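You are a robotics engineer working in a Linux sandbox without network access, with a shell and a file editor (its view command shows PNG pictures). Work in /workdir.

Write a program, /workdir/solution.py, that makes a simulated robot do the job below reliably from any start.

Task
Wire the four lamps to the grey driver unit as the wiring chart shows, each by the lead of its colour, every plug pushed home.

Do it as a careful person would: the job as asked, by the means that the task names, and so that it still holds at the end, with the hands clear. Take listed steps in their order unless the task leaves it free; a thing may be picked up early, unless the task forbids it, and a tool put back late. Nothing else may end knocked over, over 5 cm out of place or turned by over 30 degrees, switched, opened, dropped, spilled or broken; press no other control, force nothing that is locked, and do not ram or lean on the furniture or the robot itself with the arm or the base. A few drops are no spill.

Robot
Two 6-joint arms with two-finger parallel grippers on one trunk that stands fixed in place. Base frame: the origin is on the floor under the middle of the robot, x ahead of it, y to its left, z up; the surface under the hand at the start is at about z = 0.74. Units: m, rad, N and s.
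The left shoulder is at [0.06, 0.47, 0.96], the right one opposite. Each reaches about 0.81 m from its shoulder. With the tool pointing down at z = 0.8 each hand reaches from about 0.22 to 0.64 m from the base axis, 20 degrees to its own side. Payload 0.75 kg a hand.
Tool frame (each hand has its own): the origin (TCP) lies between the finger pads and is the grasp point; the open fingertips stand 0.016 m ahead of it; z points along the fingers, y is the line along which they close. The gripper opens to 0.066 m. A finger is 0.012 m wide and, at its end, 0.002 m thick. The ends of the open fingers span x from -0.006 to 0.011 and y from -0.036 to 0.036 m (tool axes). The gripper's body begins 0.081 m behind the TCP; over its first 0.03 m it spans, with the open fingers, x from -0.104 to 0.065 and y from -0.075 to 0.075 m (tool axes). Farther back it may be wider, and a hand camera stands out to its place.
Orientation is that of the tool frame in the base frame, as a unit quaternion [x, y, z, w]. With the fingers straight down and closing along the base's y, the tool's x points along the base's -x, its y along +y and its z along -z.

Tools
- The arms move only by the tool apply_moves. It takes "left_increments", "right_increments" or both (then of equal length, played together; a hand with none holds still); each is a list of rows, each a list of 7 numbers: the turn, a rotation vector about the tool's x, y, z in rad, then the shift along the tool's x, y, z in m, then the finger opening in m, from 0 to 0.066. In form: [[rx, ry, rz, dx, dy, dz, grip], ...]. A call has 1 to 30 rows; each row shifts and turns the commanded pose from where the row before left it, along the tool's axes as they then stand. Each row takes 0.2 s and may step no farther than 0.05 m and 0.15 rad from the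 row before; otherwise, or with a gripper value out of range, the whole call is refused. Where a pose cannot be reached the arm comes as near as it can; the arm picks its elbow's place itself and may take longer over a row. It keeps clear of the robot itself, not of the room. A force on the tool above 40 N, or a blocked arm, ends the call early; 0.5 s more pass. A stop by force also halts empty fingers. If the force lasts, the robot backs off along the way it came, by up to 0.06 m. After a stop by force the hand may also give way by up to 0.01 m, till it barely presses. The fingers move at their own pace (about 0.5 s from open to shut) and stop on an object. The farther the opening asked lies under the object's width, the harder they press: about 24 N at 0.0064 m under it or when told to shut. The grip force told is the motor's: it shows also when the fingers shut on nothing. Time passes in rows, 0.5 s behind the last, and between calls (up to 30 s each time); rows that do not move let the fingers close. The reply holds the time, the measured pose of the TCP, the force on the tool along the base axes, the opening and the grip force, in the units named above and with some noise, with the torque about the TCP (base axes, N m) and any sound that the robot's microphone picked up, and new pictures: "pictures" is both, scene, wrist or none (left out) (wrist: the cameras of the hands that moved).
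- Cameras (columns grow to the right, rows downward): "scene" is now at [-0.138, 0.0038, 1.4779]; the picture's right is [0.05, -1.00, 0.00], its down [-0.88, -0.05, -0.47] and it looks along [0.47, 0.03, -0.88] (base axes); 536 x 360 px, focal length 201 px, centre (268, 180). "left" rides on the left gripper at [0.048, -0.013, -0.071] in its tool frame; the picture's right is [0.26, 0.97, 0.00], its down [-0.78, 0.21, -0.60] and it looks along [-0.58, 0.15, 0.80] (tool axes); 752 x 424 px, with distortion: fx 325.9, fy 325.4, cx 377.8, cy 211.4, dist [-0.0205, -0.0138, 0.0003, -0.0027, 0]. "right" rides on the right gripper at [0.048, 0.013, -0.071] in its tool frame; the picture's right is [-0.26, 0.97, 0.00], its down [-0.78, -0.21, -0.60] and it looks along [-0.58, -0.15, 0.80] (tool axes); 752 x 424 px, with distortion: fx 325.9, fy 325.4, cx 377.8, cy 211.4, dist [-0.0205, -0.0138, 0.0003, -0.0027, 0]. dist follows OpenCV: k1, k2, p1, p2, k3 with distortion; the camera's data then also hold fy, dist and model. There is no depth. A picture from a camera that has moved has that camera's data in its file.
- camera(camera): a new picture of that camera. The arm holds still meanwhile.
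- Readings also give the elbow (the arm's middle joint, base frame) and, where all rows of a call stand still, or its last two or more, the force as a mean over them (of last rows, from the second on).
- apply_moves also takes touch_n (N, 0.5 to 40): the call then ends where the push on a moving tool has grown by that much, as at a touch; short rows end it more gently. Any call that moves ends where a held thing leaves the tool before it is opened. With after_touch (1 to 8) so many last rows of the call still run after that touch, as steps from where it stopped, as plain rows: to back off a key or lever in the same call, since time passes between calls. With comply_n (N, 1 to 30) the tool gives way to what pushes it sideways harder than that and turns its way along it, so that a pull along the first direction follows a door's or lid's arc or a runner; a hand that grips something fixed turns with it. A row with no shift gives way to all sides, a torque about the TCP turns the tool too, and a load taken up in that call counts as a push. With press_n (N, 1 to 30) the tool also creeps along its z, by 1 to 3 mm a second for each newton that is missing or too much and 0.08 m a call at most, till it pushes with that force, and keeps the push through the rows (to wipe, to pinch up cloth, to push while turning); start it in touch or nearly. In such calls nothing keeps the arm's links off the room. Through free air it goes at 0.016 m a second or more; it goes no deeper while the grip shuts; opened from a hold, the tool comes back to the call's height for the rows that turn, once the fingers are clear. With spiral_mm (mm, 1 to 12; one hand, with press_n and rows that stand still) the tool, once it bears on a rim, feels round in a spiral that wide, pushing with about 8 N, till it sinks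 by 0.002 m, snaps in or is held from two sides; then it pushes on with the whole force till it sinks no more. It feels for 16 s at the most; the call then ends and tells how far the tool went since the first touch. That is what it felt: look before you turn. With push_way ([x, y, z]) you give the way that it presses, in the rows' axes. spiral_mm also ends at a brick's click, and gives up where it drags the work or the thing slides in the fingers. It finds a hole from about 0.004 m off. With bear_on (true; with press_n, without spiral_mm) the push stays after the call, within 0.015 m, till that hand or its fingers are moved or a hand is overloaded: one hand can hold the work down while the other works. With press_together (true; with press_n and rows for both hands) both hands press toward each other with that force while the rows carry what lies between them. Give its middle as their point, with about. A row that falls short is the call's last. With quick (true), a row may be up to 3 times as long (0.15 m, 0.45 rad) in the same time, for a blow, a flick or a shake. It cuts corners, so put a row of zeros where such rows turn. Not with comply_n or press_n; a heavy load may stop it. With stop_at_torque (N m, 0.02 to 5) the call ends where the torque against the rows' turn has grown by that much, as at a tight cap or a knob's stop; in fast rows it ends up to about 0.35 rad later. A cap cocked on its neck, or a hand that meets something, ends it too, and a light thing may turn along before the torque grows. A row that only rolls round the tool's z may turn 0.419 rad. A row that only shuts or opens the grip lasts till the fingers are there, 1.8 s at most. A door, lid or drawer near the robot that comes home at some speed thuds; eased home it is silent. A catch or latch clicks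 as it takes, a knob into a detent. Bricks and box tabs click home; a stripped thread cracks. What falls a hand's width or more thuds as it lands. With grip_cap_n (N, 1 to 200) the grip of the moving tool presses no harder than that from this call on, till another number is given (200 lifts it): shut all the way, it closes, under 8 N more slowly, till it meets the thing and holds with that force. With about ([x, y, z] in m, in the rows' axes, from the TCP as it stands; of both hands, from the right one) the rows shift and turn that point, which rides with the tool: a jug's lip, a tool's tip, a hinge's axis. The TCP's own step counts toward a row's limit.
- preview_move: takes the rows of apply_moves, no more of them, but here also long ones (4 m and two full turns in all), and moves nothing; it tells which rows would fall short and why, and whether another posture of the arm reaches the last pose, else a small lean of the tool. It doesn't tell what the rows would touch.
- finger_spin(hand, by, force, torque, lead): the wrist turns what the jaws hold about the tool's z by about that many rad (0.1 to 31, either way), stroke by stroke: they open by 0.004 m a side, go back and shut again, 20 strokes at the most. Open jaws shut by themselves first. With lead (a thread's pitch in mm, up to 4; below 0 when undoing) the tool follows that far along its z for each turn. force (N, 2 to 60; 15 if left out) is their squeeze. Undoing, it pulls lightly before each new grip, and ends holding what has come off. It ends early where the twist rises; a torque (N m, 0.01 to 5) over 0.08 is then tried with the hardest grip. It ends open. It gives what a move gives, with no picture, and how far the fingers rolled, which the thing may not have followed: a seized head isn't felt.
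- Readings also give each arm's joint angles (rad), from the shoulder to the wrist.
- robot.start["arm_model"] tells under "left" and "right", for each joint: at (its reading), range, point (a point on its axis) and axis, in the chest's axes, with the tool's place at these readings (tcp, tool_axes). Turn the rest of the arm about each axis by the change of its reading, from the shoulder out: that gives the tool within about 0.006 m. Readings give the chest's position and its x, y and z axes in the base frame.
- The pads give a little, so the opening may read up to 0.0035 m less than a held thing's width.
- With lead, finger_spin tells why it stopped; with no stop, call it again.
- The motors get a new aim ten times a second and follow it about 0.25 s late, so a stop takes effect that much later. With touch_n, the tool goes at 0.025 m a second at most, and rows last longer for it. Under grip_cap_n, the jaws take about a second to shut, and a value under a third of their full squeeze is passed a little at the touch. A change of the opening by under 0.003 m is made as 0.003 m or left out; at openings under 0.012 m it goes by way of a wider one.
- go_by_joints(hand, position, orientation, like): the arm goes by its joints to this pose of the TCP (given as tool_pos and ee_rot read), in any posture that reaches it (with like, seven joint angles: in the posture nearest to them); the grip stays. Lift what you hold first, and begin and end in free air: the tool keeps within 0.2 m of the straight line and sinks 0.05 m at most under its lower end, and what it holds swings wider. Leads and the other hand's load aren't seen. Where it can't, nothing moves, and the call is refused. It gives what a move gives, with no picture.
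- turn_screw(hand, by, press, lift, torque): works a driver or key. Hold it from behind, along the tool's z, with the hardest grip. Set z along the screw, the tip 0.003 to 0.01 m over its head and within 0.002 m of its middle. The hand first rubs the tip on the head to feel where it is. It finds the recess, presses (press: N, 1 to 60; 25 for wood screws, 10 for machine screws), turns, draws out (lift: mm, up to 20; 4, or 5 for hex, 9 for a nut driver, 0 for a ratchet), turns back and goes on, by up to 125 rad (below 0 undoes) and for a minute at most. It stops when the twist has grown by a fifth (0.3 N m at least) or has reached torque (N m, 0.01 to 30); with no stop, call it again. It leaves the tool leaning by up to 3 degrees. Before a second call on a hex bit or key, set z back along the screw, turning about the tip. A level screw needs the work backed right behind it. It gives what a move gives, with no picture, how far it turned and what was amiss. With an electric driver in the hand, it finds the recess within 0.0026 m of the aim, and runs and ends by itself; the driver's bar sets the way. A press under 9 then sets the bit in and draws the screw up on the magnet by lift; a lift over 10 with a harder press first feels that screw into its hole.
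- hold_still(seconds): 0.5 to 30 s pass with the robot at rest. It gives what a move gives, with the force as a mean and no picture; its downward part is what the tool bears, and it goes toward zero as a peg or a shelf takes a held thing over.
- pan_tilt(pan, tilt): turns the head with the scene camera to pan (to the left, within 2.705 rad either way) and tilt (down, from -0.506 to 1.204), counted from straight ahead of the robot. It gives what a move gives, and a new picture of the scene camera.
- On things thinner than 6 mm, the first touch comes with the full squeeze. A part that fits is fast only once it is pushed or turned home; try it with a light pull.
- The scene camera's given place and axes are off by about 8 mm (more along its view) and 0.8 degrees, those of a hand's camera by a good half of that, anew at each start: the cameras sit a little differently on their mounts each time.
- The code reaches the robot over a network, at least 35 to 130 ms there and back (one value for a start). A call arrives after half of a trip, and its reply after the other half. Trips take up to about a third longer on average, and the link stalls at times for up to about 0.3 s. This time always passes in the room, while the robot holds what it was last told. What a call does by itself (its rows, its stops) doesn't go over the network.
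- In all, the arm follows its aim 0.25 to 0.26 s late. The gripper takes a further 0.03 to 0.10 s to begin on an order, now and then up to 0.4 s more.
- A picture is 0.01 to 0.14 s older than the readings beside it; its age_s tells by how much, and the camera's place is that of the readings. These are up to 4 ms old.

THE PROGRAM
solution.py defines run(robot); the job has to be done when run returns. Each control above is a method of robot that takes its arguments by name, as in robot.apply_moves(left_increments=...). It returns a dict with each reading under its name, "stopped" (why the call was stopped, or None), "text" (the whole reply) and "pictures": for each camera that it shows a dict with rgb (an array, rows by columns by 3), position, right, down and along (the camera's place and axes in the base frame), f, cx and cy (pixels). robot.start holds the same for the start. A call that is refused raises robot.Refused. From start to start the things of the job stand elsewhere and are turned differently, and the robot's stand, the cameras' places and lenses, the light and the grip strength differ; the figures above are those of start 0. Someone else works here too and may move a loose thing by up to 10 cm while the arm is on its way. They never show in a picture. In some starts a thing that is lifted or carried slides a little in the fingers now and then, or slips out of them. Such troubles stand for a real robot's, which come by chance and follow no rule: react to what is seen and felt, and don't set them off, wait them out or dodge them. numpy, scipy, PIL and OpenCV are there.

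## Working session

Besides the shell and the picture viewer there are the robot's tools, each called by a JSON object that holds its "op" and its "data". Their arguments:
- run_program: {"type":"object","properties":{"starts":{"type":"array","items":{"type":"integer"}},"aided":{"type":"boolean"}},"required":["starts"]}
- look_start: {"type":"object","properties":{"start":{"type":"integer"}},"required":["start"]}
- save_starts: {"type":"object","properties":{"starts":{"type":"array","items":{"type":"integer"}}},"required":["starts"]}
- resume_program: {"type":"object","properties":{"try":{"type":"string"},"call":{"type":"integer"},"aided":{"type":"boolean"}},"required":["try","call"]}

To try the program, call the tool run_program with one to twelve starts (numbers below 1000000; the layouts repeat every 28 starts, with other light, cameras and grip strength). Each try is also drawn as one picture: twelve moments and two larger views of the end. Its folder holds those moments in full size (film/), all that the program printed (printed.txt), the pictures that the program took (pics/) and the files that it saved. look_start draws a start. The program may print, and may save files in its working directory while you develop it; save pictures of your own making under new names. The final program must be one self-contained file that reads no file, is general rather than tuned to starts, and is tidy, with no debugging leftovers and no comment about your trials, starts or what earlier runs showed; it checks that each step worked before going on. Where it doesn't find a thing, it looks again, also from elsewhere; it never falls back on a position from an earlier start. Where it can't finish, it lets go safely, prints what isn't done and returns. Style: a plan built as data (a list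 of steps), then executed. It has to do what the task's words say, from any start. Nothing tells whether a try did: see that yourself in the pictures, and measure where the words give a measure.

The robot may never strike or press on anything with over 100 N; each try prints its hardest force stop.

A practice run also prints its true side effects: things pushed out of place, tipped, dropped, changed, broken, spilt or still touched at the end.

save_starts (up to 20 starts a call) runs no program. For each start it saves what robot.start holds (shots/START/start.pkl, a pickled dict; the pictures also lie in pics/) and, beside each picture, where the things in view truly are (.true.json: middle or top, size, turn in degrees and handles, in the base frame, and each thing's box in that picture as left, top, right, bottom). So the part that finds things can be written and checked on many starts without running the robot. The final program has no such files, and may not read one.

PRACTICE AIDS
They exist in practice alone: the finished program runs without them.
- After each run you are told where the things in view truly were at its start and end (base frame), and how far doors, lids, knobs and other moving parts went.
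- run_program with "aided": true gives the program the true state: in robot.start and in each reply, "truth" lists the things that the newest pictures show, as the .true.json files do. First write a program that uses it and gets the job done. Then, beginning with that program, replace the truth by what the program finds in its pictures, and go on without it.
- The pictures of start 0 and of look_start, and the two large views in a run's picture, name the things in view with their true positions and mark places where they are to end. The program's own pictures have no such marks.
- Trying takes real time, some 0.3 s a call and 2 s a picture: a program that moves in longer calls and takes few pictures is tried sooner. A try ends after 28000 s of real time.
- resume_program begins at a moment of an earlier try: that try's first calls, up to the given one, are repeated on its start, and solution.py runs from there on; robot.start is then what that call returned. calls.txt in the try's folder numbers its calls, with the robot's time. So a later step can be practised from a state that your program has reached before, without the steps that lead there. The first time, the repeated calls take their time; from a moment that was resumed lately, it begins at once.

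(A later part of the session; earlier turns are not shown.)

```bash
cd /workdir; python sum.py '021*' | sed -E 's/\[([A-D1-4]) 0\.9[0-9] /[\1 /g; s/\[([A-D1-4]) 1\.00 /[\1 /g'
```

```text
== runs/021_start48
[63] gR t30 r-12 w0 a0 >D s0 c1.1: E snap@20 [D -0.3]
[105] gR t30 r0 w0 a0 >4 s0 c0.6: E snap@20 [4 0.6]
[147] yR t30 r12 w0 a0 >3 s0 c4.2: FAIL the fingers do not get down beside the plug
[165] yL t30 r0 w0 a0 >B s-12 c0.9: E snap@17 [B 0.0]
[204] yR t30 r0 w0 a0 >3 s0 c0.7: E snap@17 [3 0.2]
[245] rR t30 r0 w0 a0 >A s12 c1.7: E snap@20 [A -0.5]
[288] rL t30 r0 w0 a0 >2 s0 c0.2: E snap@17 [2 0.3]
[329] bR t30 r-24 w0 a0 >C s0 c2.9: g14.2 E snap@20 [C -0.1]
[371] bL t30 r24 w0 a0 >1 s0 c2.6: E snap@20 [1 0.6] [1 0.6] [2 -0.1] [A -0.5] [B -1.3] [C -0.8] [D -0.4] [3 0.3] [4 -2.1]
[421] yL t30 r0 w0 a0 >B s-13 c0.0 press: miss@23/10.4 [B -0.8]
[444] gR t30 r0 w0 a0 >4 s2 c0.0 press: miss@23/9.3 [4 -0.3] [1 0.6] [2 -0.1] [A -0.6] [B -0.7] [C -1.0] [D -0.6] [3 0.1] [4 -0.3]
[487] calls 487 real 1388 cpu 66 clock 719.5
== runs/021_start49
[63] rR t30 r0 w15 a0 >A s12 c1.8: E snap@20 [A 0.2]
[104] rL t30 r0 w0 a0 >2 s0 c0.6: E snap@20 [2 1.1]
[145] yR t30 r0 w0 a0 >3 s0 c0.5: E snap@20 [3 0.0]
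[186] yL t30 r0 w0 a0 >B s-12 c5.3: FAIL the fingers do not get down beside the plug
[220] gL t30 r0 w0 a0 >D s-24 c10.4: E snap@14 [D -1.1]
[260] yL t30 r0 w15 a0 >B s-12 c5.7: E snap@20 [B 0.5]
[300] gR t30 r0 w0 a0 >4 s0 c0.4: E snap@20 [4 -0.0]
[341] bR t30 r-24 w0 a0 >C s0 c2.6: E snap@17 [C -0.3]
[382] bL t30 r0 w0 a0 >1 s0 c0.5: E snap@14 [1 0.8]
[412] gR t30 r0 w0 a0 >D s-16 c0.0 press: miss@23/9.8 [D -1.1] [1 0.5] [2 -2.7] [A -0.7] [B 0.2] [C -0.3] [D -0.9] [3 0.0] [4 -0.0]
[453] rL t30 r0 w0 a0 >2 s1 c0.0 press: miss@23/11.1 [2 -0.2] [1 0.7] [2 -0.2] [A -0.5] [B 0.1] [C -0.4] [D -0.9] [3 -0.2] [4 -0.2]
[495] calls 495 real 1326 cpu 68 clock 747.7
== runs/021_start50
[57] yR t20 r24 w0 a-9 >3 s12 c4.1: E STOP d5.7 E snap@23 [3 0.1]
[125] yL t30 r0 w0 a0 >B s0 c0.3: E snap@23 [B 0.1]
[167] gR t30 r12 w15 a0 >4 s0 c1.6: E snap@17 [4 0.3]
[208] gL t30 r0 w0 a0 >D s0 c0.2: E snap@17 [D -0.2]
[248] bL t20 r0 w0 a0 >1 s0 c1.1: E snap@17 [1 0.6]
[289] bL t30 r0 w0 a-5 >C s0 c0.7: E snap@20 [C -0.3]
[331] rL t30 r0 w-15 a0 >A s0 c0.8: E snap@20 [A -0.2]
[371] rL t30 r0 w0 a0 >2 s0 c0.7: E snap@17 [2 0.4] [1 0.4] [2 0.5] [A -0.3] [B -0.1] [C -0.2] [D -0.0] [3 -0.3] [4 0.1]
[422] calls 422 real 1138 cpu 57 clock 604.5
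== runs/021_start51
[63] yR t20 r24 w0 a0 >3 s0 c3.0: g13.4 FAIL the right hand cannot reach [ 0.443 -0.2    0.81
[86] yR t30 r0 w0 a0 >B s0 c0.7: FAIL the right hand was stopped: stopped in row 2 (ri
[100] yR t20 r24 w0 a0 >3 s0 c5.2: g13.8 FAIL the right hand cannot reach [ 0.443 -0.2    0.81
[124] yR t30 r0 w0 a-9 >B s0 c2.8: FAIL the right hand was stopped: stopped in row 16 (r
[136] yR t20 r24 w15 a-9 >3 s0 c6.8: E snap@17 [3 0.3]
[179] yR t30 r0 w0 a-9 >B s0 c2.1: E snap@20 [B -0.1]
[222] gR t30 r0 w-15 a0 >D s0 c0.8: E snap@17 [D 0.1]
[263] gR t30 r0 w0 a0 >4 s0 c0.5: E snap@17 [4 0.2]
[305] rL t20 r0 w-15 a0 >2 s0 c1.2: E snap@17 [2 0.7]
[344] rR t30 r0 w0 a0 >A s12 c0.7: E snap@23 [A -0.8]
[387] bL t20 r24 w0 a0 >1 s0 c2.9: g14.1 E snap@26 [1 -0.5]
[431] bR t30 r-12 w0 a0 >C s0 c0.7: E snap@17 [C 0.1] [1 -0.6] [2 0.4] [A -1.4] [B -0.4] [C -0.1] [D 0.0] [3 0.2] [4 0.2]
[481] rR t30 r0 w0 a0 >A s12 c0.0 press: miss@23/10.2 [A -0.0] [1 -0.5] [2 0.4] [A -0.9] [B -0.4] [C -0.2] [D -0.2] [3 0.1] [4 0.1]
[523] calls 523 real 1394 cpu 76 clock 798.9
== runs/021_start52
[63] yL t20 r-24 w0 a0 >B s-12 c4.4: g14.1 FAIL the left hand cannot reach [0.443 0.015 0.816]
[85] yR t20 r12 w0 a0 >3 s0 c2.5: E snap@20 [3 0.4]
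[129] yL t30 r-12 w0 a0 >B s-12 c1.5: FAIL the plug is not where it was seen
[135] calls 135 real 447 cpu 48 clock 248.5
== runs/021_start53
[63] yR t20 r24 w0 a0 >3 s0 c2.9: E snap@17 [3 0.3]
[105] yL t30 r0 w0 a0 >B s-12 c0.8: E snap@17 [B -0.1]
[144] gR t30 r0 w0 a0 >D s0 c0.7: E snap@17 [D -0.0]
[185] gR t30 r0 w0 a0 >4 s0 c0.6: E snap@17 [4 0.7]
[226] rL t30 r0 w0 a0 >2 s0 c0.6: E snap@17 [2 0.6]
[266] rL t30 r0 w0 a0 >A s0 c0.4: E snap@17 [A -0.1]
[307] bL t20 r24 w0 a0 >1 s0 c3.6: E snap@17 [1 0.7]
[349] bL t30 r-12 w0 a0 >C s-12 c1.5: E snap@14 [C -0.8] [1 0.7] [2 0.3] [A -0.5] [B -0.3] [C -0.6] [D 0.0] [3 0.3] [4 0.6]
[400] calls 400 real 1123 cpu 63 clock 571.8
== runs/021_start54
[63] yR t30 r-12 w0 a0 >B s12 c1.5: E snap@20 [B -0.0]
[106] yR t0 r12 w15 a0 >None s0 c6.8 set_aside:
[135] yR t30 r0 w0 a0 >3 s0 c0.7: E snap@17 [3 0.6]
[176] bL t30 r0 w0 a0 >1 s0 c0.5: E snap@17 [1 0.7]
[215] bR t30 r0 w0 a0 >C s0 c5.4: FAIL the fingers do not get down beside the plug
[232] bR t30 r0 w0 a-9 >C s0 c7.4: E snap@0 [C -0.2]
[275] gR t30 r-12 w0 a0 >D s0 c1.4: E STOP d-13.6 E miss@17/-3.1 d-6.4 E miss@17/-1.5 d-4.2 E miss@17/-1.3 d-4.7 FAIL the pin does not go into its hole {pop} [3 0.3] [D 0.00 0.0] [C 0.00 0.0] [B -2.0] [1 0.2]
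[380] yL t30 r0 w0 a0 >B s11 c0.0 press: miss@23/8.8 [B -0.8]
[411] bR t20 r0 w0 a0 >C s12 c1.3: E snap@17 [C -0.2]
[451] gL t30 r0 w0 a0 >D s-24 c2.5: E snap@17 [D -1.1]
[491] gR t30 r-12 w0 a-9 >4 s0 c3.3: FAIL the fingers do not get down beside the plug
[507] gR t20 r-12 w0 a-9 >4 s0 c5.3: FAIL the fingers do not get down beside the plug
[523] gR t30 r-12 w-15 a-9 >4 s0 c6.3: FAIL the fingers do not get down beside the plug
[556] rR t30 r0 w0 a0 >A s12 c9.5: E snap@17 [A -0.4]
[613] gR t30 r0 w-24 a-44 >None s0 c8.5 set_aside: FAIL the fingers do not get down beside the plug
[646] rL t20 r12 w0 a0 >2 s0 c9.2: E snap@17 [2 0.9]
[705] gR t30 r-12 w0 a-9 >4 s0 c9.1: FAIL the fingers do not get down beside the plug {pop} [3 -0.1] [D 0.01 -6.1] [C -1.3] [B -1.1] [A -0.6] [2 0.6] [1 0.5]
[738] gR t20 r-12 w-15 a0 >D s0 c6.3: E snap@20 [D -0.3]
[780] gR t30 r12 w0 a-9 >4 s0 c4.5: FAIL the fingers do not get down beside the plug
[814] gR t30 r12 w-15 a-9 >4 s0 c6.1: FAIL the fingers do not get down beside the plug
[848] gR t20 r12 w-15 a-9 >4 s0 c7.5:
[851] calls 851 real 2576 cpu 114 clock 1207.8
== runs/021_start55
[63] yR t30 r0 w15 a0 >3 s0 c1.0: E snap@17 [3 0.1]
[102] yL t30 r0 w0 a0 >B s0 c0.4: E snap@17 [B 0.3]
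[142] gL t30 r0 w0 a0 >D s-12 c1.2: E snap@17 [D 0.0]
[183] gR t30 r0 w0 a0 >4 s0 c4.3: E miss@26/7.3 d5.9 E snap@26 [4 -0.9]
[251] rR t30 r0 w0 a-9 >A s24 c3.1: E snap@17 [A -1.1]
[293] rL t20 r12 w0 a0 >2 s0 c1.1: E snap@17 [2 0.7]
[335] bR t30 r-24 w-15 a0 >C s12 c3.8: g14.9 E snap@17 [C -0.4]
[376] bL t30 r24 w0 a0 >1 s0 c2.6: g14.2 E snap@17 [1 0.7]
[408] rL t30 r0 w0 a0 >A s17 c0.0 press: miss@23/9.2 [A -1.8] [1 0.6] [2 0.5] [A -1.9] [B -1.5] [C -0.6] [D 0.1] [3 -1.4] [4 -0.9]
[447] yL t30 r0 w0 a0 >B s1 c0.0 press: miss@23/9.0 [B -0.3]
[470] yR t30 r0 w0 a0 >3 s1 c0.0 press: STOP [3 -0.8] [1 0.6] [2 0.5] [A -1.8] [B -0.4] [C -0.7] [D -0.1] [3 -0.8] [4 -1.0]
[512] calls 512 real 1364 cpu 66 clock 740.8
== runs/021_start56
[63] yL t20 r-24 w0 a0 >B s0 c3.2: g14.2 E snap@17 [B -0.2]
[105] yR t30 r0 w0 a0 >3 s0 c0.4: E snap@17 [3 0.2]
[145] gL t30 r0 w0 a0 >D s-12 c0.8: E snap@17 [D -0.1]
[184] gR t30 r0 w0 a0 >4 s0 c0.6: E snap@20 [4 0.4]
[225] bL t30 r0 w0 a0 >C s-12 c2.5: g13.3 E miss@17/0.2 d-0.1 E snap@17 [C 0.88 -0.4]
[285] bL t30 r0 w0 a0 >1 s0 c0.6: E snap@17 [1 -0.0]
[326] rL t30 r0 w0 a0 >2 s0 c0.1: E snap@20 [2 0.5]
[367] rL t30 r0 w0 a-5 >A s0 c0.6: E snap@17 [A -0.1] [1 -0.2] [2 0.3] [A -0.3] [B -0.4] [C 0.88 -0.6] [D -1.1] [3 -1.1] [4 -1.1]
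[414] gR t30 r0 w0 a0 >4 s3 c0.0 press: miss@23/10.2 [4 -0.1] [1 -0.4] [2 0.3] [A -0.2] [B -0.5] [C 0.88 -0.4] [D -1.0] [3 -1.0] [4 -0.2]
[456] calls 456 real 1376 cpu 61 clock 676.3
== runs/021_start65
[57] yL t20 r-24 w-15 a0 >B s0 c3.4: g13.6 FAIL the left hand cannot reach [0.443 0.162 0.812]
[79] yL t30 r24 w0 a0 >3 s-12 c3.3: FAIL the left hand was stopped: stopped in row 17 (le
[91] yL t30 r24 w0 a-9 >3 s-12 c5.2: FAIL the fingers do not get down beside the plug
[109] yL t30 r24 w15 a0 >3 s-12 c6.7: g14.4 E snap@17 [3 0.4]
[153] yL t30 r-12 w0 a0 >B s0 c2.7: E snap@20 [B 0.1]
[196] gL t30 r0 w0 a0 >4 s-24 c1.9: E snap@20 [4 -0.6]
[240] gL t30 r0 w0 a0 >D s0 c0.2: E snap@17 [D -0.1]
[280] rL t30 r0 w0 a0 >2 s0 c0.5: E snap@23 [2 0.4]
[323] rL t30 r-12 w-15 a0 >A s0 c1.9: E snap@20 [A -0.2]
[369] bL t20 r24 w0 a0 >1 s0 c2.7: E snap@17 [1 1.0]
[412] bL t30 r0 w-15 a0 >C s0 c0.6: E snap@17 [C -0.2] [1 0.7] [2 0.4] [A -0.5] [B -0.3] [C -0.5] [D -0.2] [3 -0.2] [4 -0.7]
[465] calls 465 real 1266 cpu 70 clock 727.2
== runs/021_start66
[63] yR t30 r0 w0 a0 >3 s0 c0.6: E snap@17 [3 0.4]
[104] yL t30 r0 w0 a0 >B s0 c0.3: E snap@17 [B -0.2]
[144] gL t30 r0 w0 a0 >D s-12 c1.0: E snap@17 [D -0.1]
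[185] gR t30 r0 w0 a0 >4 s0 c0.4: E snap@20 [4 0.4]
[226] rL t30 r0 w-15 a0 >A s0 c1.0: E snap@17 [A -0.6]
[264] rL t30 r-12 w40 a-111 >None s0 c7.6 set_aside: g2.3
[292] rL t30 r12 w0 a0 >2 s0 c1.1: E snap@20 [2 0.4]
[334] bL t20 r-24 w0 a0 >C s-12 c3.1: g13.3 FAIL the left hand cannot reach [0.44  0.026 0.813]
[357] bL t30 r-24 w-15 a0 >C s-12 c4.6: FAIL the left hand was stopped: stopped in row 16 (le
[369] bL t20 r-24 w0 a-9 >C s-12 c5.9: E snap@20 [C -0.5]
[412] bL t30 r12 w0 a-9 >1 s0 c1.9: E snap@23 [1 1.2] [1 1.1] [2 0.3] [A -0.7] [B -0.5] [C -0.3] [D 0.1] [3 -0.1] [4 0.4]
[466] calls 466 real 1315 cpu 74 clock 703.0
== runs/021_start68
[63] yL t30 r0 w0 a0 >B s0 c3.0: E snap@17 [B -0.3]
[103] yL t0 r0 w0 a0 >None s0 c6.4 set_aside:
[130] yR t20 r0 w0 a0 >3 s0 c0.5: E snap@17 [3 0.1]
[171] gR t30 r0 w15 a0 >4 s0 c4.4: E snap@17 [4 0.3]
[211] gL t30 r-12 w-15 a0 >D s-12 c1.9: E snap@17 [D 0.3]
[252] rR t30 r0 w0 a-9 >A s24 c3.1: E snap@17 [A -1.1]
[293] rL t30 r0 w0 a0 >2 s0 c0.3: E snap@17 [2 0.5]
[334] bR t30 r-24 w0 a0 >C s12 c3.3: E snap@17 [C -0.1]
[375] bL t30 r24 w0 a0 >1 s0 c2.6: E snap@17 [1 0.4]
[407] rL t30 r0 w0 a0 >A s17 c0.0 press: g15.8 FAIL the fingers do not hold the plug alone [A -0.6] [1 0.2] [2 0.2] [A -0.8] [B -1.7] [C -0.5] [D 0.3] [3 -1.3] [4 0.2]
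[439] yL t30 r0 w0 a0 >B s2 c0.0 press: miss@23/9.8 [B -0.8]
[462] yR t30 r0 w0 a0 >3 s6 c0.0 press: miss@23/11.3 [3 0.0] [1 0.2] [2 0.1] [A -0.8] [B -0.8] [C -0.5] [D 0.3] [3 -0.2] [4 0.2]
[505] calls 505 real 1307 cpu 69 clock 718.3
```

```bash
cd /workdir && ls && wc -l src/*.py && cat src/f_job.py
```

```text
D.pkl
G.pkl
P.pkl
R.pkl
__pycache__
b.sh
dev.py
exp1.py
exp2.py
face.pkl
face.py
fing.py
fitarm.py
glyfit.py
kin.py
lay.py
lib0.py
lib1.py
maps.py
mont.py
o.sh
pic.py
pics
prog.py
pushes.py
rect.py
runs
seat.pkl
sfm.py
sheet.py
shots
show.py
solution.py
src
src_017
src_019
start0
sum.py
t1.py
t10.py
t11.py
t12.py
t13.py
t14.py
t15.py
t16.py
t17.py
t18.py
t19.py
t2.py
t20.py
t21.py
t22.py
t23.py
t24.py
t25.py
t26.py
t27.py
t28.py
t29.py
t3.py
t30.py
t31.py
t4.py
t5.py
t6.py
t7.py
t8.py
t9.py
v
  267 src/a_core.py
  186 src/b_rig.py
  238 src/c_plug.py
   39 src/d_chart.py
  258 src/e_choose.py
  447 src/f_job.py
   38 src/z_rec.py
 1473 total


# ---------------------------------------------------------------- the work

# Poses for the left hand, mirrored for the right one; angles in degrees.
PARKED = (0.30, 0.40, 1.0, 0, 0)  # x, y, z, yaw, tilt
FIRST_LOOKS = ((0.37, 0.05, 0.96, 0, 35), (0.36, 0.13, 0.93, 0, 35), (0.34, 0.0, 0.93, -15, 35))
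SURVEY = ((0.33, 0.12, 1.03, -15, -25), (0.33, 0.30, 0.98, 15, -35))
CLOSE_SURVEY = ((0.33, 0.02, 0.95, 0, -15), (0.36, 0.14, 0.95, 0, 0), (0.29, 0.20, 0.95, 0, -35),
                (0.36, 0.32, 0.95, 0, -15))
# yaw, tilt, roll, distance from the labels, how far under the camera's axis, place along the row
LABEL_LOOKS = ((0, 35, 0, 0.27, 24, 0.08), (-35, 28, 0, 0.22, 0, 0.02), (-45, 30, 0, 0.17, 5, 0.14),
               (-10, 30, -22, 0.15, 0, 0.02), (0, 30, 0, 0.14, 0, 0.16), (35, 25, 0, 0.19, 0, 0.22),
               (15, 20, -25, 0.2, 8, 0.12), (-15, 25, 20, 0.2, 0, 0.18), (0, 0, 0, 0.2, 0, 0.14),
               (-60, 35, -10, 0.24, 20, 0.05), (0, 35, 0, 0.25, -12, 0.1), (0, 42, -10, 0.27, 24, 0.06))
# How far a plug may lie from where it is expected: shifts along and turns about its own axes.
LYING = np.array([0.004, 0.004, 0.002, 0.08, 0.08, 0.15])
IN_HAND = np.array([0.003, 0.0006, 0.002, 0.04, 0.12, 0.05])
IN_SOCKET = np.array([0.004, 0.0008, 0.0008, 0.15, 0.03, 0.03])
MOST_MOVES = 36
EMPTY = 0.001  # an opening under which the shut fingers hold nothing


def mirrored(arm, x, y, z, yaw, tilt):
    return np.array([x, arm.side * y, z]), attitude(arm.side * yaw, tilt)


class Job:
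    """The state of the work, and the steps that the plans are made of."""

    def __init__(self, robot):
        self.arms = [Arm(robot, name) for name in SIDES]
        self.rig = self.wiring = None
        self.label_views = []
        self.seated = {}  # socket: the plug that is in it
        self.pushed_again = []  # sockets, once for each further push
        self.setbacks = []  # grasps that did not end in a socket

    # -- getting ready

    def park(self, arm):
        arm.grip = OPEN
        arm.go(mirrored(arm, *PARKED))

    def make_way(self, arm):
        """Park the other arm, unless it is parked."""
        for other in self.arms:
            if other is not arm and np.linalg.norm(other.pose[0] - mirrored(other, *PARKED)[0]) > 0.05:
                self.park(other)

    def learn_arm(self, arm):
        """Find the rig, and from its labels how far this arm and its camera are off their readings."""
        self.make_way(arm)
        for pose in FIRST_LOOKS:
            arm.go(mirrored(arm, *pose))
            view = arm.look()
            rough = spot_labels(view)
            if rough:
                break
        else:
            raise Failed("the driver and the lamps are not to be seen")
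        views = [view]
        self.rig = calibrate(self.rig or rough, self.arms, self.label_views + views)
        for yaw, tilt, roll, distance, below, place in LABEL_LOOKS:
            y = np.clip(arm.side * place - 0.6 * self.rig.middle[1], -0.18, 0.18)
            p, R = viewpoint(arm, self.rig.middle + y * self.rig.leftward + LABEL_RISE * EZ,
                             attitude(arm.side * yaw, tilt, arm.side * roll), distance, below)
            if p[0] > 0.285 and p[2] > self.rig.table + 0.05 and Room(self.rig, {}).allows(arm, p, R, OPEN):
                arm.go((p, R))
                views.append(arm.look())
                self.rig.mark_labels(views[-1], 0.012)
                self.rig = calibrate(self.rig, self.arms, self.label_views + views)
        for view in views:
            self.rig.mark_labels(view, 0.003)
        if sum(len(view.marks) for view in views) < 15:
            raise Failed(f"the {arm.name} camera shows too few labels")
        self.label_views += views
        self.rig = calibrate(self.rig, self.arms, self.label_views)
        arm.table_colour = table_colour(views, self.rig)
        dbg("CAL", arm.name, len(views), sum(len(view.marks) for view in views), self.rig.numbers, np.degrees(arm.errors[:9]), arm.errors[9:])
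        keep("cal", (self.rig.numbers, {a.name: (a.errors, a.table_colour) for a in self.arms}))

    def read_wiring(self):
        views = list(self.label_views)
        for arm in self.arms * 2:
            self.wiring = read_chart(self.rig, views)
            if self.wiring:
                dbg("WIRING", self.wiring)
                return
            self.make_way(arm)
            for place in (-0.1, 0.0, 0.1):
                p, R = viewpoint(arm, self.rig.middle + CHART_FOOT + 0.12 * CHART_UP + place * self.rig.leftward,
                                 attitude(0, 45), 0.38 + len(views) * MM, 15)
                if arm.posture(p, R) is not None:
                    arm.go((p, R))
                    views.append(arm.look())
        raise Failed("the wiring chart cannot be read")

    # -- finding the plugs

    def survey(self, poses):
        views = []
        for arm in sorted(self.arms, key=lambda arm: abs(arm.pose[0][1])):
            self.make_way(arm)
            arm.grip = OPEN
            for pose in poses:
                if arm.posture(*mirrored(arm, *pose)) is not None:
                    arm.go(mirrored(arm, *pose))
                    views.append(arm.look())
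        return views

    def table_map(self, views):
        shapes = [plug.points(np.r_[BODY, BOOT] * [1, 1.3, 1.3]) for plug in self.seated.values()]
        return TableMap(views, np.array([0.53, 0.46, self.rig.table + PLUG_HALF]), (0.92, 0.36), shapes)

    def loose_plugs(self, table_map, views, least_match):
        """The plugs that lie on the table, at most as many of a colour as it has free sockets."""
        plugs = []
        for colour in COLOURS:
            wanted = sum(self.wiring[name] == colour for name in self.wiring if name not in self.seated)
            fits = [fit_plug(guess, views, LYING) for guess in table_map.plugs(colour)[:4 * bool(wanted)]]
            dbg("FITS", colour, wanted, [(np.round(p.middle, 3).tolist(), round(p.heading), round(p.match, 2)) for p in fits])
            plugs += sorted((plug for plug in fits if plug.match > least_match), key=lambda plug: -plug.match)[:wanted]
        return plugs

    def next_move(self):
        """Look the table over, from more places if need be, and choose what to move."""
        views = []
        for poses, least_match in ((SURVEY, SURE), (CLOSE_SURVEY, 0.3)):
            views += self.survey(poses)
            table_map = self.table_map(views)
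            plugs = self.loose_plugs(table_map, views, least_match)
            move = Chooser(self.arms, self.rig, self.wiring, self.seated, table_map, self.setbacks).choose(plugs)
            show_map(table_map, plugs, move)
            if move and move.cost < OUT_OF_TURN:
                break
        if not move:
            raise Failed("no loose plug is to be found where a hand can take it")
        return move

    def further_push(self, socket):
        """The move for a plug that is not quite home: a press or, after that, out and in afresh."""
        tries = self.pushed_again.count(socket)
        kind = "press" if not tries and self.gap(socket) < 0.0045 else "plug in afresh"
        self.pushed_again.append(socket)
        plug = self.seated.pop(socket)
        arm = max(self.arms, key=lambda arm: arm.side * plug.middle[1])
        aside = Plug(plug.colour, np.r_[self.rig.socket(socket)[:2] - 0.17 * self.rig.inward[:2],
                                        self.rig.table + PLUG_HALF], self.rig.axes)
        grasp = Grasp(arm, aside, (0, 0, -6, 3)[tries % 4] * MM * EX, 0, 30, 0, 0.027, 0.0)
        return Move(kind, grasp, grasp.held(*grasp.pose(self.rig.table)), plug, socket)

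    # -- taking a plug

    def hover(self, move):
        move.arm.grip = HOVER_OPENING
        move.arm.go(*move.grasp.approach(self.rig.table))

    def look_at_plug(self, move):
        grasp = move.grasp
        if grasp.by_cable:
            return
        plug = fit_plug(grasp.plug, [move.arm.look()], LYING * [1, 1, 0.4, 1, 1, 0.7])
        dbg("HOVER", plug.match, (plug.middle - grasp.plug.middle) / MM, plug.heading - grasp.plug.heading)
        keep("hover", plug)
        if plug.match < 0.45:
            raise Failed("the plug is not where it was seen")
        grasp.plug = plug

    def reach_down(self, move):
        grasp, arm = move.grasp, move.arm
        p, R = grasp.pose(self.rig.table)
        arm.grip = grasp.opening
        arm.go((p + 0.028 * EZ, R))
        for _ in range(10):
            height = finger_points(*arm.pose, grasp.opening)[:, 2].min() - self.rig.table
            if height < 0.0 or arm.lag[2] < -0.0095:
                break
            step = p + R @ PINCH - (arm.pose[0] + arm.pose[1] @ PINCH)
            step[2] = -min(0.0025 + 0.45 * height, 0.007) - np.clip(arm.lag[2], 0.0, height / 2)
            arm.shift(step)
            dbg("  down", height, (p + R @ PINCH - (arm.pose[0] + arm.pose[1] @ PINCH)) / MM, arm.lag / MM, arm.force)
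        if height > 0.006:
            raise Failed("the fingers do not get down beside the plug")
        move.held = grasp.held(*arm.pose)
        if grasp.roll:
            arm.shift(-EZ * abs(R[2, 1]) * (grasp.opening / 2 - PLUG_HALF * grasp.by_body))

    def reach_into_row(self, move):
        """Set the fingers round a plug that is in its socket, coming from above and behind."""
        arm = move.arm
        p, R = move.held.tool_pose(self.seating(move))
        p = p + move.goal.middle - move.held.in_room(p, R).middle
        arm.grip = move.grasp.opening
        arm.go((arm.within_reach(p - 0.1 * R[:, 2], R), R), (p - 0.035 * R[:, 2], R), pace=0.025)
        trails = []
        for up, back in ((26, 4), (18, 6), (10, 7), (4, 7), (1, 6), (0, 4), (0, 2), (0, 0)):
            arm.shift(p - MM * (up * R[:, 2] + back * self.rig.inward) - arm.pose[0])
            trails.append(arm.trail)
            dbg("  row", (arm.pose[0] - p) / MM, arm.lag / MM, arm.force)
        move.trail = np.mean(trails[-3:], 0)

    def grip(self, move):
        grasp, arm = move.grasp, move.arm
        arm.set_grip(0.0)
        dbg("GRIP", arm.opening / MM)
        least, most = (EMPTY, 0.0075) if grasp.by_cable else (0.0105 if grasp.by_body else 0.004, 0.015)
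        if not least < arm.opening < most:
            raise Failed("the fingers do not hold the plug alone")
        if arm.opening > 0.013:
            move.held.axes = grasp.held(*arm.pose, squared=False).axes

    def carry(self, move):
        """Lift the plug and bring it over its goal, keeping back from the rig."""
        arm, height = move.arm, self.rig.table + CARRY
        legs = []
        for p, R in (arm.pose, move.held.tool_pose(move.goal)):
            p = p - self.rig.inward * max(0.0, (p - self.rig.middle) @ self.rig.inward + 0.06)
            legs.append((arm.within_reach(np.r_[p[:2], height], R), R))
        arm.go(*legs, pace=0.02)

    def find_in_hand(self, move):
        """Measure how the plug sits in the fingers now."""
        arm = move.arm
        plug = best_fit(move.held.in_room(*arm.pose), [arm.look()], IN_HAND,
                        [(0, 0, 0, spin, 0, 0) for spin in (0.35, -0.35)] +
                        [(ahead, 0, up, 0, pitch, 0) for pitch in (0, -0.3, 0.3)
                         for ahead, up in ((0, -0.004), (0, 0.003), (0.005, 0), (-0.005, 0))], held=True)
        dbg("HELD", plug.match, arm.opening, plug.in_tool(*arm.pose).middle / MM, np.degrees(turn_vector(attitude(0, move.grasp.tilt) @ plug.in_tool(*arm.pose).axes)))
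        keep("held", plug)
        if arm.opening < EMPTY or plug.match < 0.3:
            raise Failed("the plug is not to be seen in the fingers")
        move.held = plug.in_tool(*arm.pose)

    def lay_down(self, move):
        arm = move.arm
        p, R = move.held.tool_pose(move.goal)
        p = p + EZ * max(0.0, self.rig.table - finger_points(p, R, 0.03)[:, 2].min())
        arm.go((arm.within_reach(p + 0.015 * EZ, R), R), pace=0.02)
        for height in (0.008, 0.004, 0.002):
            arm.shift(EZ * max(p[2] + height - arm.pose[0][2], -0.007))

    # -- plugging it in

    def seating(self, move):
        goal = Room(self.rig, self.seated, REACH - 0.004).seating(move.arm, move.held, move.socket)
        if not goal:
            raise Failed("the plug cannot be brought to its socket as it is held")
        return goal

    def tip_gap(self, move, point):
        """From the tip of the held plug to a point."""
        return point - move.held.in_room(*move.arm.pose).tip

    def depth(self, move):
        """How deep the pin of the held plug is in its socket."""
        return -self.tip_gap(move, self.rig.socket(move.socket)) @ self.rig.inward

    def plug_in(self, move):
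        """Push the plug home, trying round about if the pin meets the face instead of the hole."""
        for left, up in ((0, 0), (0, 0), (0, -1.5), (0, 1.5)):
            self.find_in_hand(move)
            self.set_pin(move, self.rig.socket(move.socket) + MM * (left * self.rig.leftward + up * EZ))
            if self.push(move, 35):
                return
            self.find_in_hand(move)
            dbg("NOSNAP", self.depth(move) / MM)
            if self.depth(move) > PIN_LENGTH - 0.0012:
                return
            self.draw_back(move)
        raise Failed("the pin does not go into its hole")

    def set_pin(self, move, hole):
        """Set the pin on the hole, moving only ahead and down."""
        arm, inward = move.arm, self.rig.inward
        move.goal = self.seating(move)
        p, R = move.held.tool_pose(move.goal)
        arm.go((p - 0.036 * inward + 0.012 * EZ, R), pace=0.015)
        arm.shift(self.tip_gap(move, hole - 0.016 * inward + 0.003 * EZ))
        self.find_in_hand(move)
        dbg("ENTER", (hole - self.rig.socket(move.socket)) / MM, -self.tip_gap(move, hole) / MM, np.degrees(turn_vector(self.rig.axes.T @ move.held.in_room(*arm.pose).axes)), np.linalg.norm(arm.stretch(p, R)))
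        trails = []
        for depth, above in ((-12, 1.5), (-9, 0.5), (-6.5, 0), (-4.5, 0), (-2.5, 0), (-0.5, 0), (1.5, 0)):
            arm.shift(self.tip_gap(move, hole + MM * (depth * inward + above * EZ)))
            trails.append(arm.trail)
            dbg("  near", float(depth), -self.tip_gap(move, hole) / MM, (arm.command[0] - arm.read[0]) / MM, arm.force)
        move.trail = np.mean(trails[2:5], 0)

    def push(self, move, most):
        """Push along the pin, harder and harder; tells whether the plug was heard to snap in."""
        arm, inward = move.arm, self.rig.inward
        p, R = arm.read
        way = inward + 0.25 * unit(arm.stretch(*arm.pose) * [1, 1, 0])
        way = way / (way @ inward) - 0.25 * EZ
        snaps = arm.heard.count("snap")

        def bear(force):
            on_line = arm.chain.solve(p + inward * ((arm.read[0] - p) @ inward), R, arm.q)
            arm.bear(arm.q if on_line is None else on_line, move.trail, force * way)
            dbg("  push", float(force), -self.tip_gap(move, self.rig.socket(move.socket)) / MM, (arm.command[0] - arm.read[0]) / MM, np.degrees(turn_vector(arm.read[1] @ R.T)), arm.force, arm.opening, arm.heard)

        try:
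            for force in range(5, most + 1, 3):
                bear(force)
                missed = force > 15 and self.depth(move) < 0.0018
                if (missed or arm.heard.count("snap") > snaps or self.depth(move) > 0.014
                        or np.linalg.norm(arm.force) > 36.5):
                    break
            bear(0)
        except Failed:
            dbg("STOPPED", arm.force)
            if arm.opening < EMPTY:
                raise
        return arm.heard.count("snap") > snaps

    def press(self, move):
        self.push(move, 23)

    def draw_back(self, move):
        """Pull the pin straight out, and the hand back from the rig."""
        arm, inward, R = move.arm, self.rig.inward, move.arm.read[1]
        way = unit(inward + 0.5 * unit(arm.stretch(*arm.pose) * [1, 1, 0]))
        for force in (10, 15, 20, 25):
            if self.depth(move) > 0.0025:
                arm.bear(arm.q, np.zeros(6), -force * way)
                dbg("  pull", float(force), -self.tip_gap(move, self.rig.socket(move.socket)) / MM, arm.force, arm.heard)
        arm.play(arm.rows_to(arm.read[0] + self.tip_gap(move, self.rig.socket(move.socket) - 0.035 * inward), R, 0.01))

    def let_go(self, move):
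        arm = move.arm
        arm.set_grip(0.024)
        p, R = arm.pose
        arm.shift(arm.within_reach(p - 0.05 * R[:, 2], R) - p, pace=0.012)

    def rise(self, move):
        arm = move.arm
        p, R = arm.pose
        arm.shift(arm.within_reach(p + EZ * max(0.0, self.rig.table + 0.13 - p[2]), R) - p)

    def review(self, socket):
        """Look whether a socket has its plug, and measure the plug against the socket's label."""
        home, label = seat(self.rig, socket, self.wiring[socket]), self.rig.label(socket)
        for arm in sorted(self.arms, key=lambda arm: abs(arm.pose[0][1])):
            p, R = viewpoint(arm, home.middle, attitude(-25 * arm.side, 10), 0.18)
            if arm.posture(p, R) is not None:
                break
        self.make_way(arm)
        arm.grip = OPEN
        arm.go((p, R))
        view = arm.look()
        score, seen = self.rig.find_label(view, socket, 0.008)
        if score > LEGIBLE:
            view.position = view.position + label - seen
        plug = best_fit(home, [view], IN_SOCKET,
                        [(-out, 0, 0, spin, 0, 0) for out in (0.0, 0.006) for spin in (0.0, 0.4, -0.4)])
        dbg("SEAT", socket, plug.match, (plug.middle - home.middle) / MM, np.degrees(turn_vector(self.rig.axes.T @ plug.axes)))
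        keep("seat", plug)
        self.seated.pop(socket, None)
        if plug.match > 0.45:
            self.seated[socket] = plug

    def gap(self, socket):
        """How far the plug in a socket stands out."""
        return (seat(self.rig, socket, None).middle - self.seated[socket].middle) @ self.rig.inward

    def standing_out(self):
        """The sockets whose plug needs a further push; a slight gap waits till no more leads tug at it."""
        all_in = len(self.seated) == len(SOCKETS)
        return [socket for socket in SOCKETS if socket in self.seated
                and self.gap(socket) > (0.0011 if all_in and socket not in self.pushed_again else 0.002)]

    def unfinished(self):
        return sorted({*SOCKETS} - {*self.seated} | {*self.standing_out()})

    # -- the whole

    def steps_for(self, move):
        take = [self.hover, self.look_at_plug, self.reach_down, self.grip, self.carry]
        return {"plug in": take + [self.plug_in, self.let_go],
                "set aside": take + [self.lay_down, self.let_go, self.rise],
                "press": [self.reach_into_row, self.grip, self.press, self.let_go],
                "plug in afresh": [self.reach_into_row, self.grip, self.draw_back, self.plug_in, self.let_go],
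                }[move.kind]

    def recover(self, move, lifted):
        """After a step that failed: lay the plug back if it is in the air, and take the hand up."""
        arm = move.arm
        steps = [self.rise] if arm.grip else [self.let_go, self.rise]
        if lifted and not arm.grip and arm.opening > EMPTY and arm.pose[0][2] > self.rig.table + 0.025:
            move.goal = move.grasp.plug
            steps = [self.carry, self.lay_down] + steps
            if move.socket and np.linalg.norm(self.tip_gap(move, self.rig.socket(move.socket))) < 0.025:
                steps = [self.draw_back] + steps
        for step in steps:
            with contextlib.suppress(Failed):
                step(move)

    def make(self, move):
        """Carry out one move and see what came of it."""
        arm = move.arm
        g = move.grasp; dbg("MOVE", g.plug.colour, g.plug.middle, round(g.plug.heading), g.arm.name, "tilt", g.tilt, "roll", g.roll, "twist", round(g.twist), "along", round(g.spot[0], 3), "open", g.opening, "->", move.socket, move.goal.middle, np.degrees(turn_vector(move.goal.axes)).round(), move.kind.replace(" ", "_"), "cost", g.cost, move.cost)
        self.make_way(arm)
        arm.heard, done, touched = "", [], []
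        try:
            for step in self.steps_for(move):
                if step in (self.plug_in, self.reach_into_row):
                    touched = [move.socket]
                step(move)
                done.append(step)
        except Failed as trouble:
            dbg("FAILED", trouble)
            self.recover(move, lifted=self.carry in done or self.draw_back in done or step == self.carry)
        dbg("HEARD", arm.heard)
        pops = arm.heard.count("pop") - (move.kind == "plug in afresh")
        for socket in sorted({*touched, *(self.seated if pops > 0 else ())}, key=SOCKETS.get):
            self.review(socket)
        if move.socket not in self.seated:
            self.setbacks.append(move.grasp)

    def wire(self):
        for _ in range(MOST_MOVES):
            if not self.unfinished():
                for socket in SOCKETS:
                    self.review(socket)
                if not self.unfinished():
                    return
            out = self.standing_out()
            self.make(self.further_push(out[0]) if out else self.next_move())
        raise Failed("too many moves came to nothing")


def run(robot):
    job = Job(robot)
    left, right = job.arms
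    plan = [("find the rig with the left hand", job.learn_arm, left),
            ("find the rig with the right hand", job.learn_arm, right),
            ("read the wiring chart", job.read_wiring),
            ("wire the lamps", job.wire)]
    for name, step, *arguments in plan:
        try:
            step(*arguments)
        except (Failed, robot.Refused) as trouble:
            print(f"Could not {name}: {trouble}. Sockets without a plug pushed home:", *job.unfinished())
            break
    for arm in job.arms:
        with contextlib.suppress(Failed, robot.Refused):
            job.park(arm)
```

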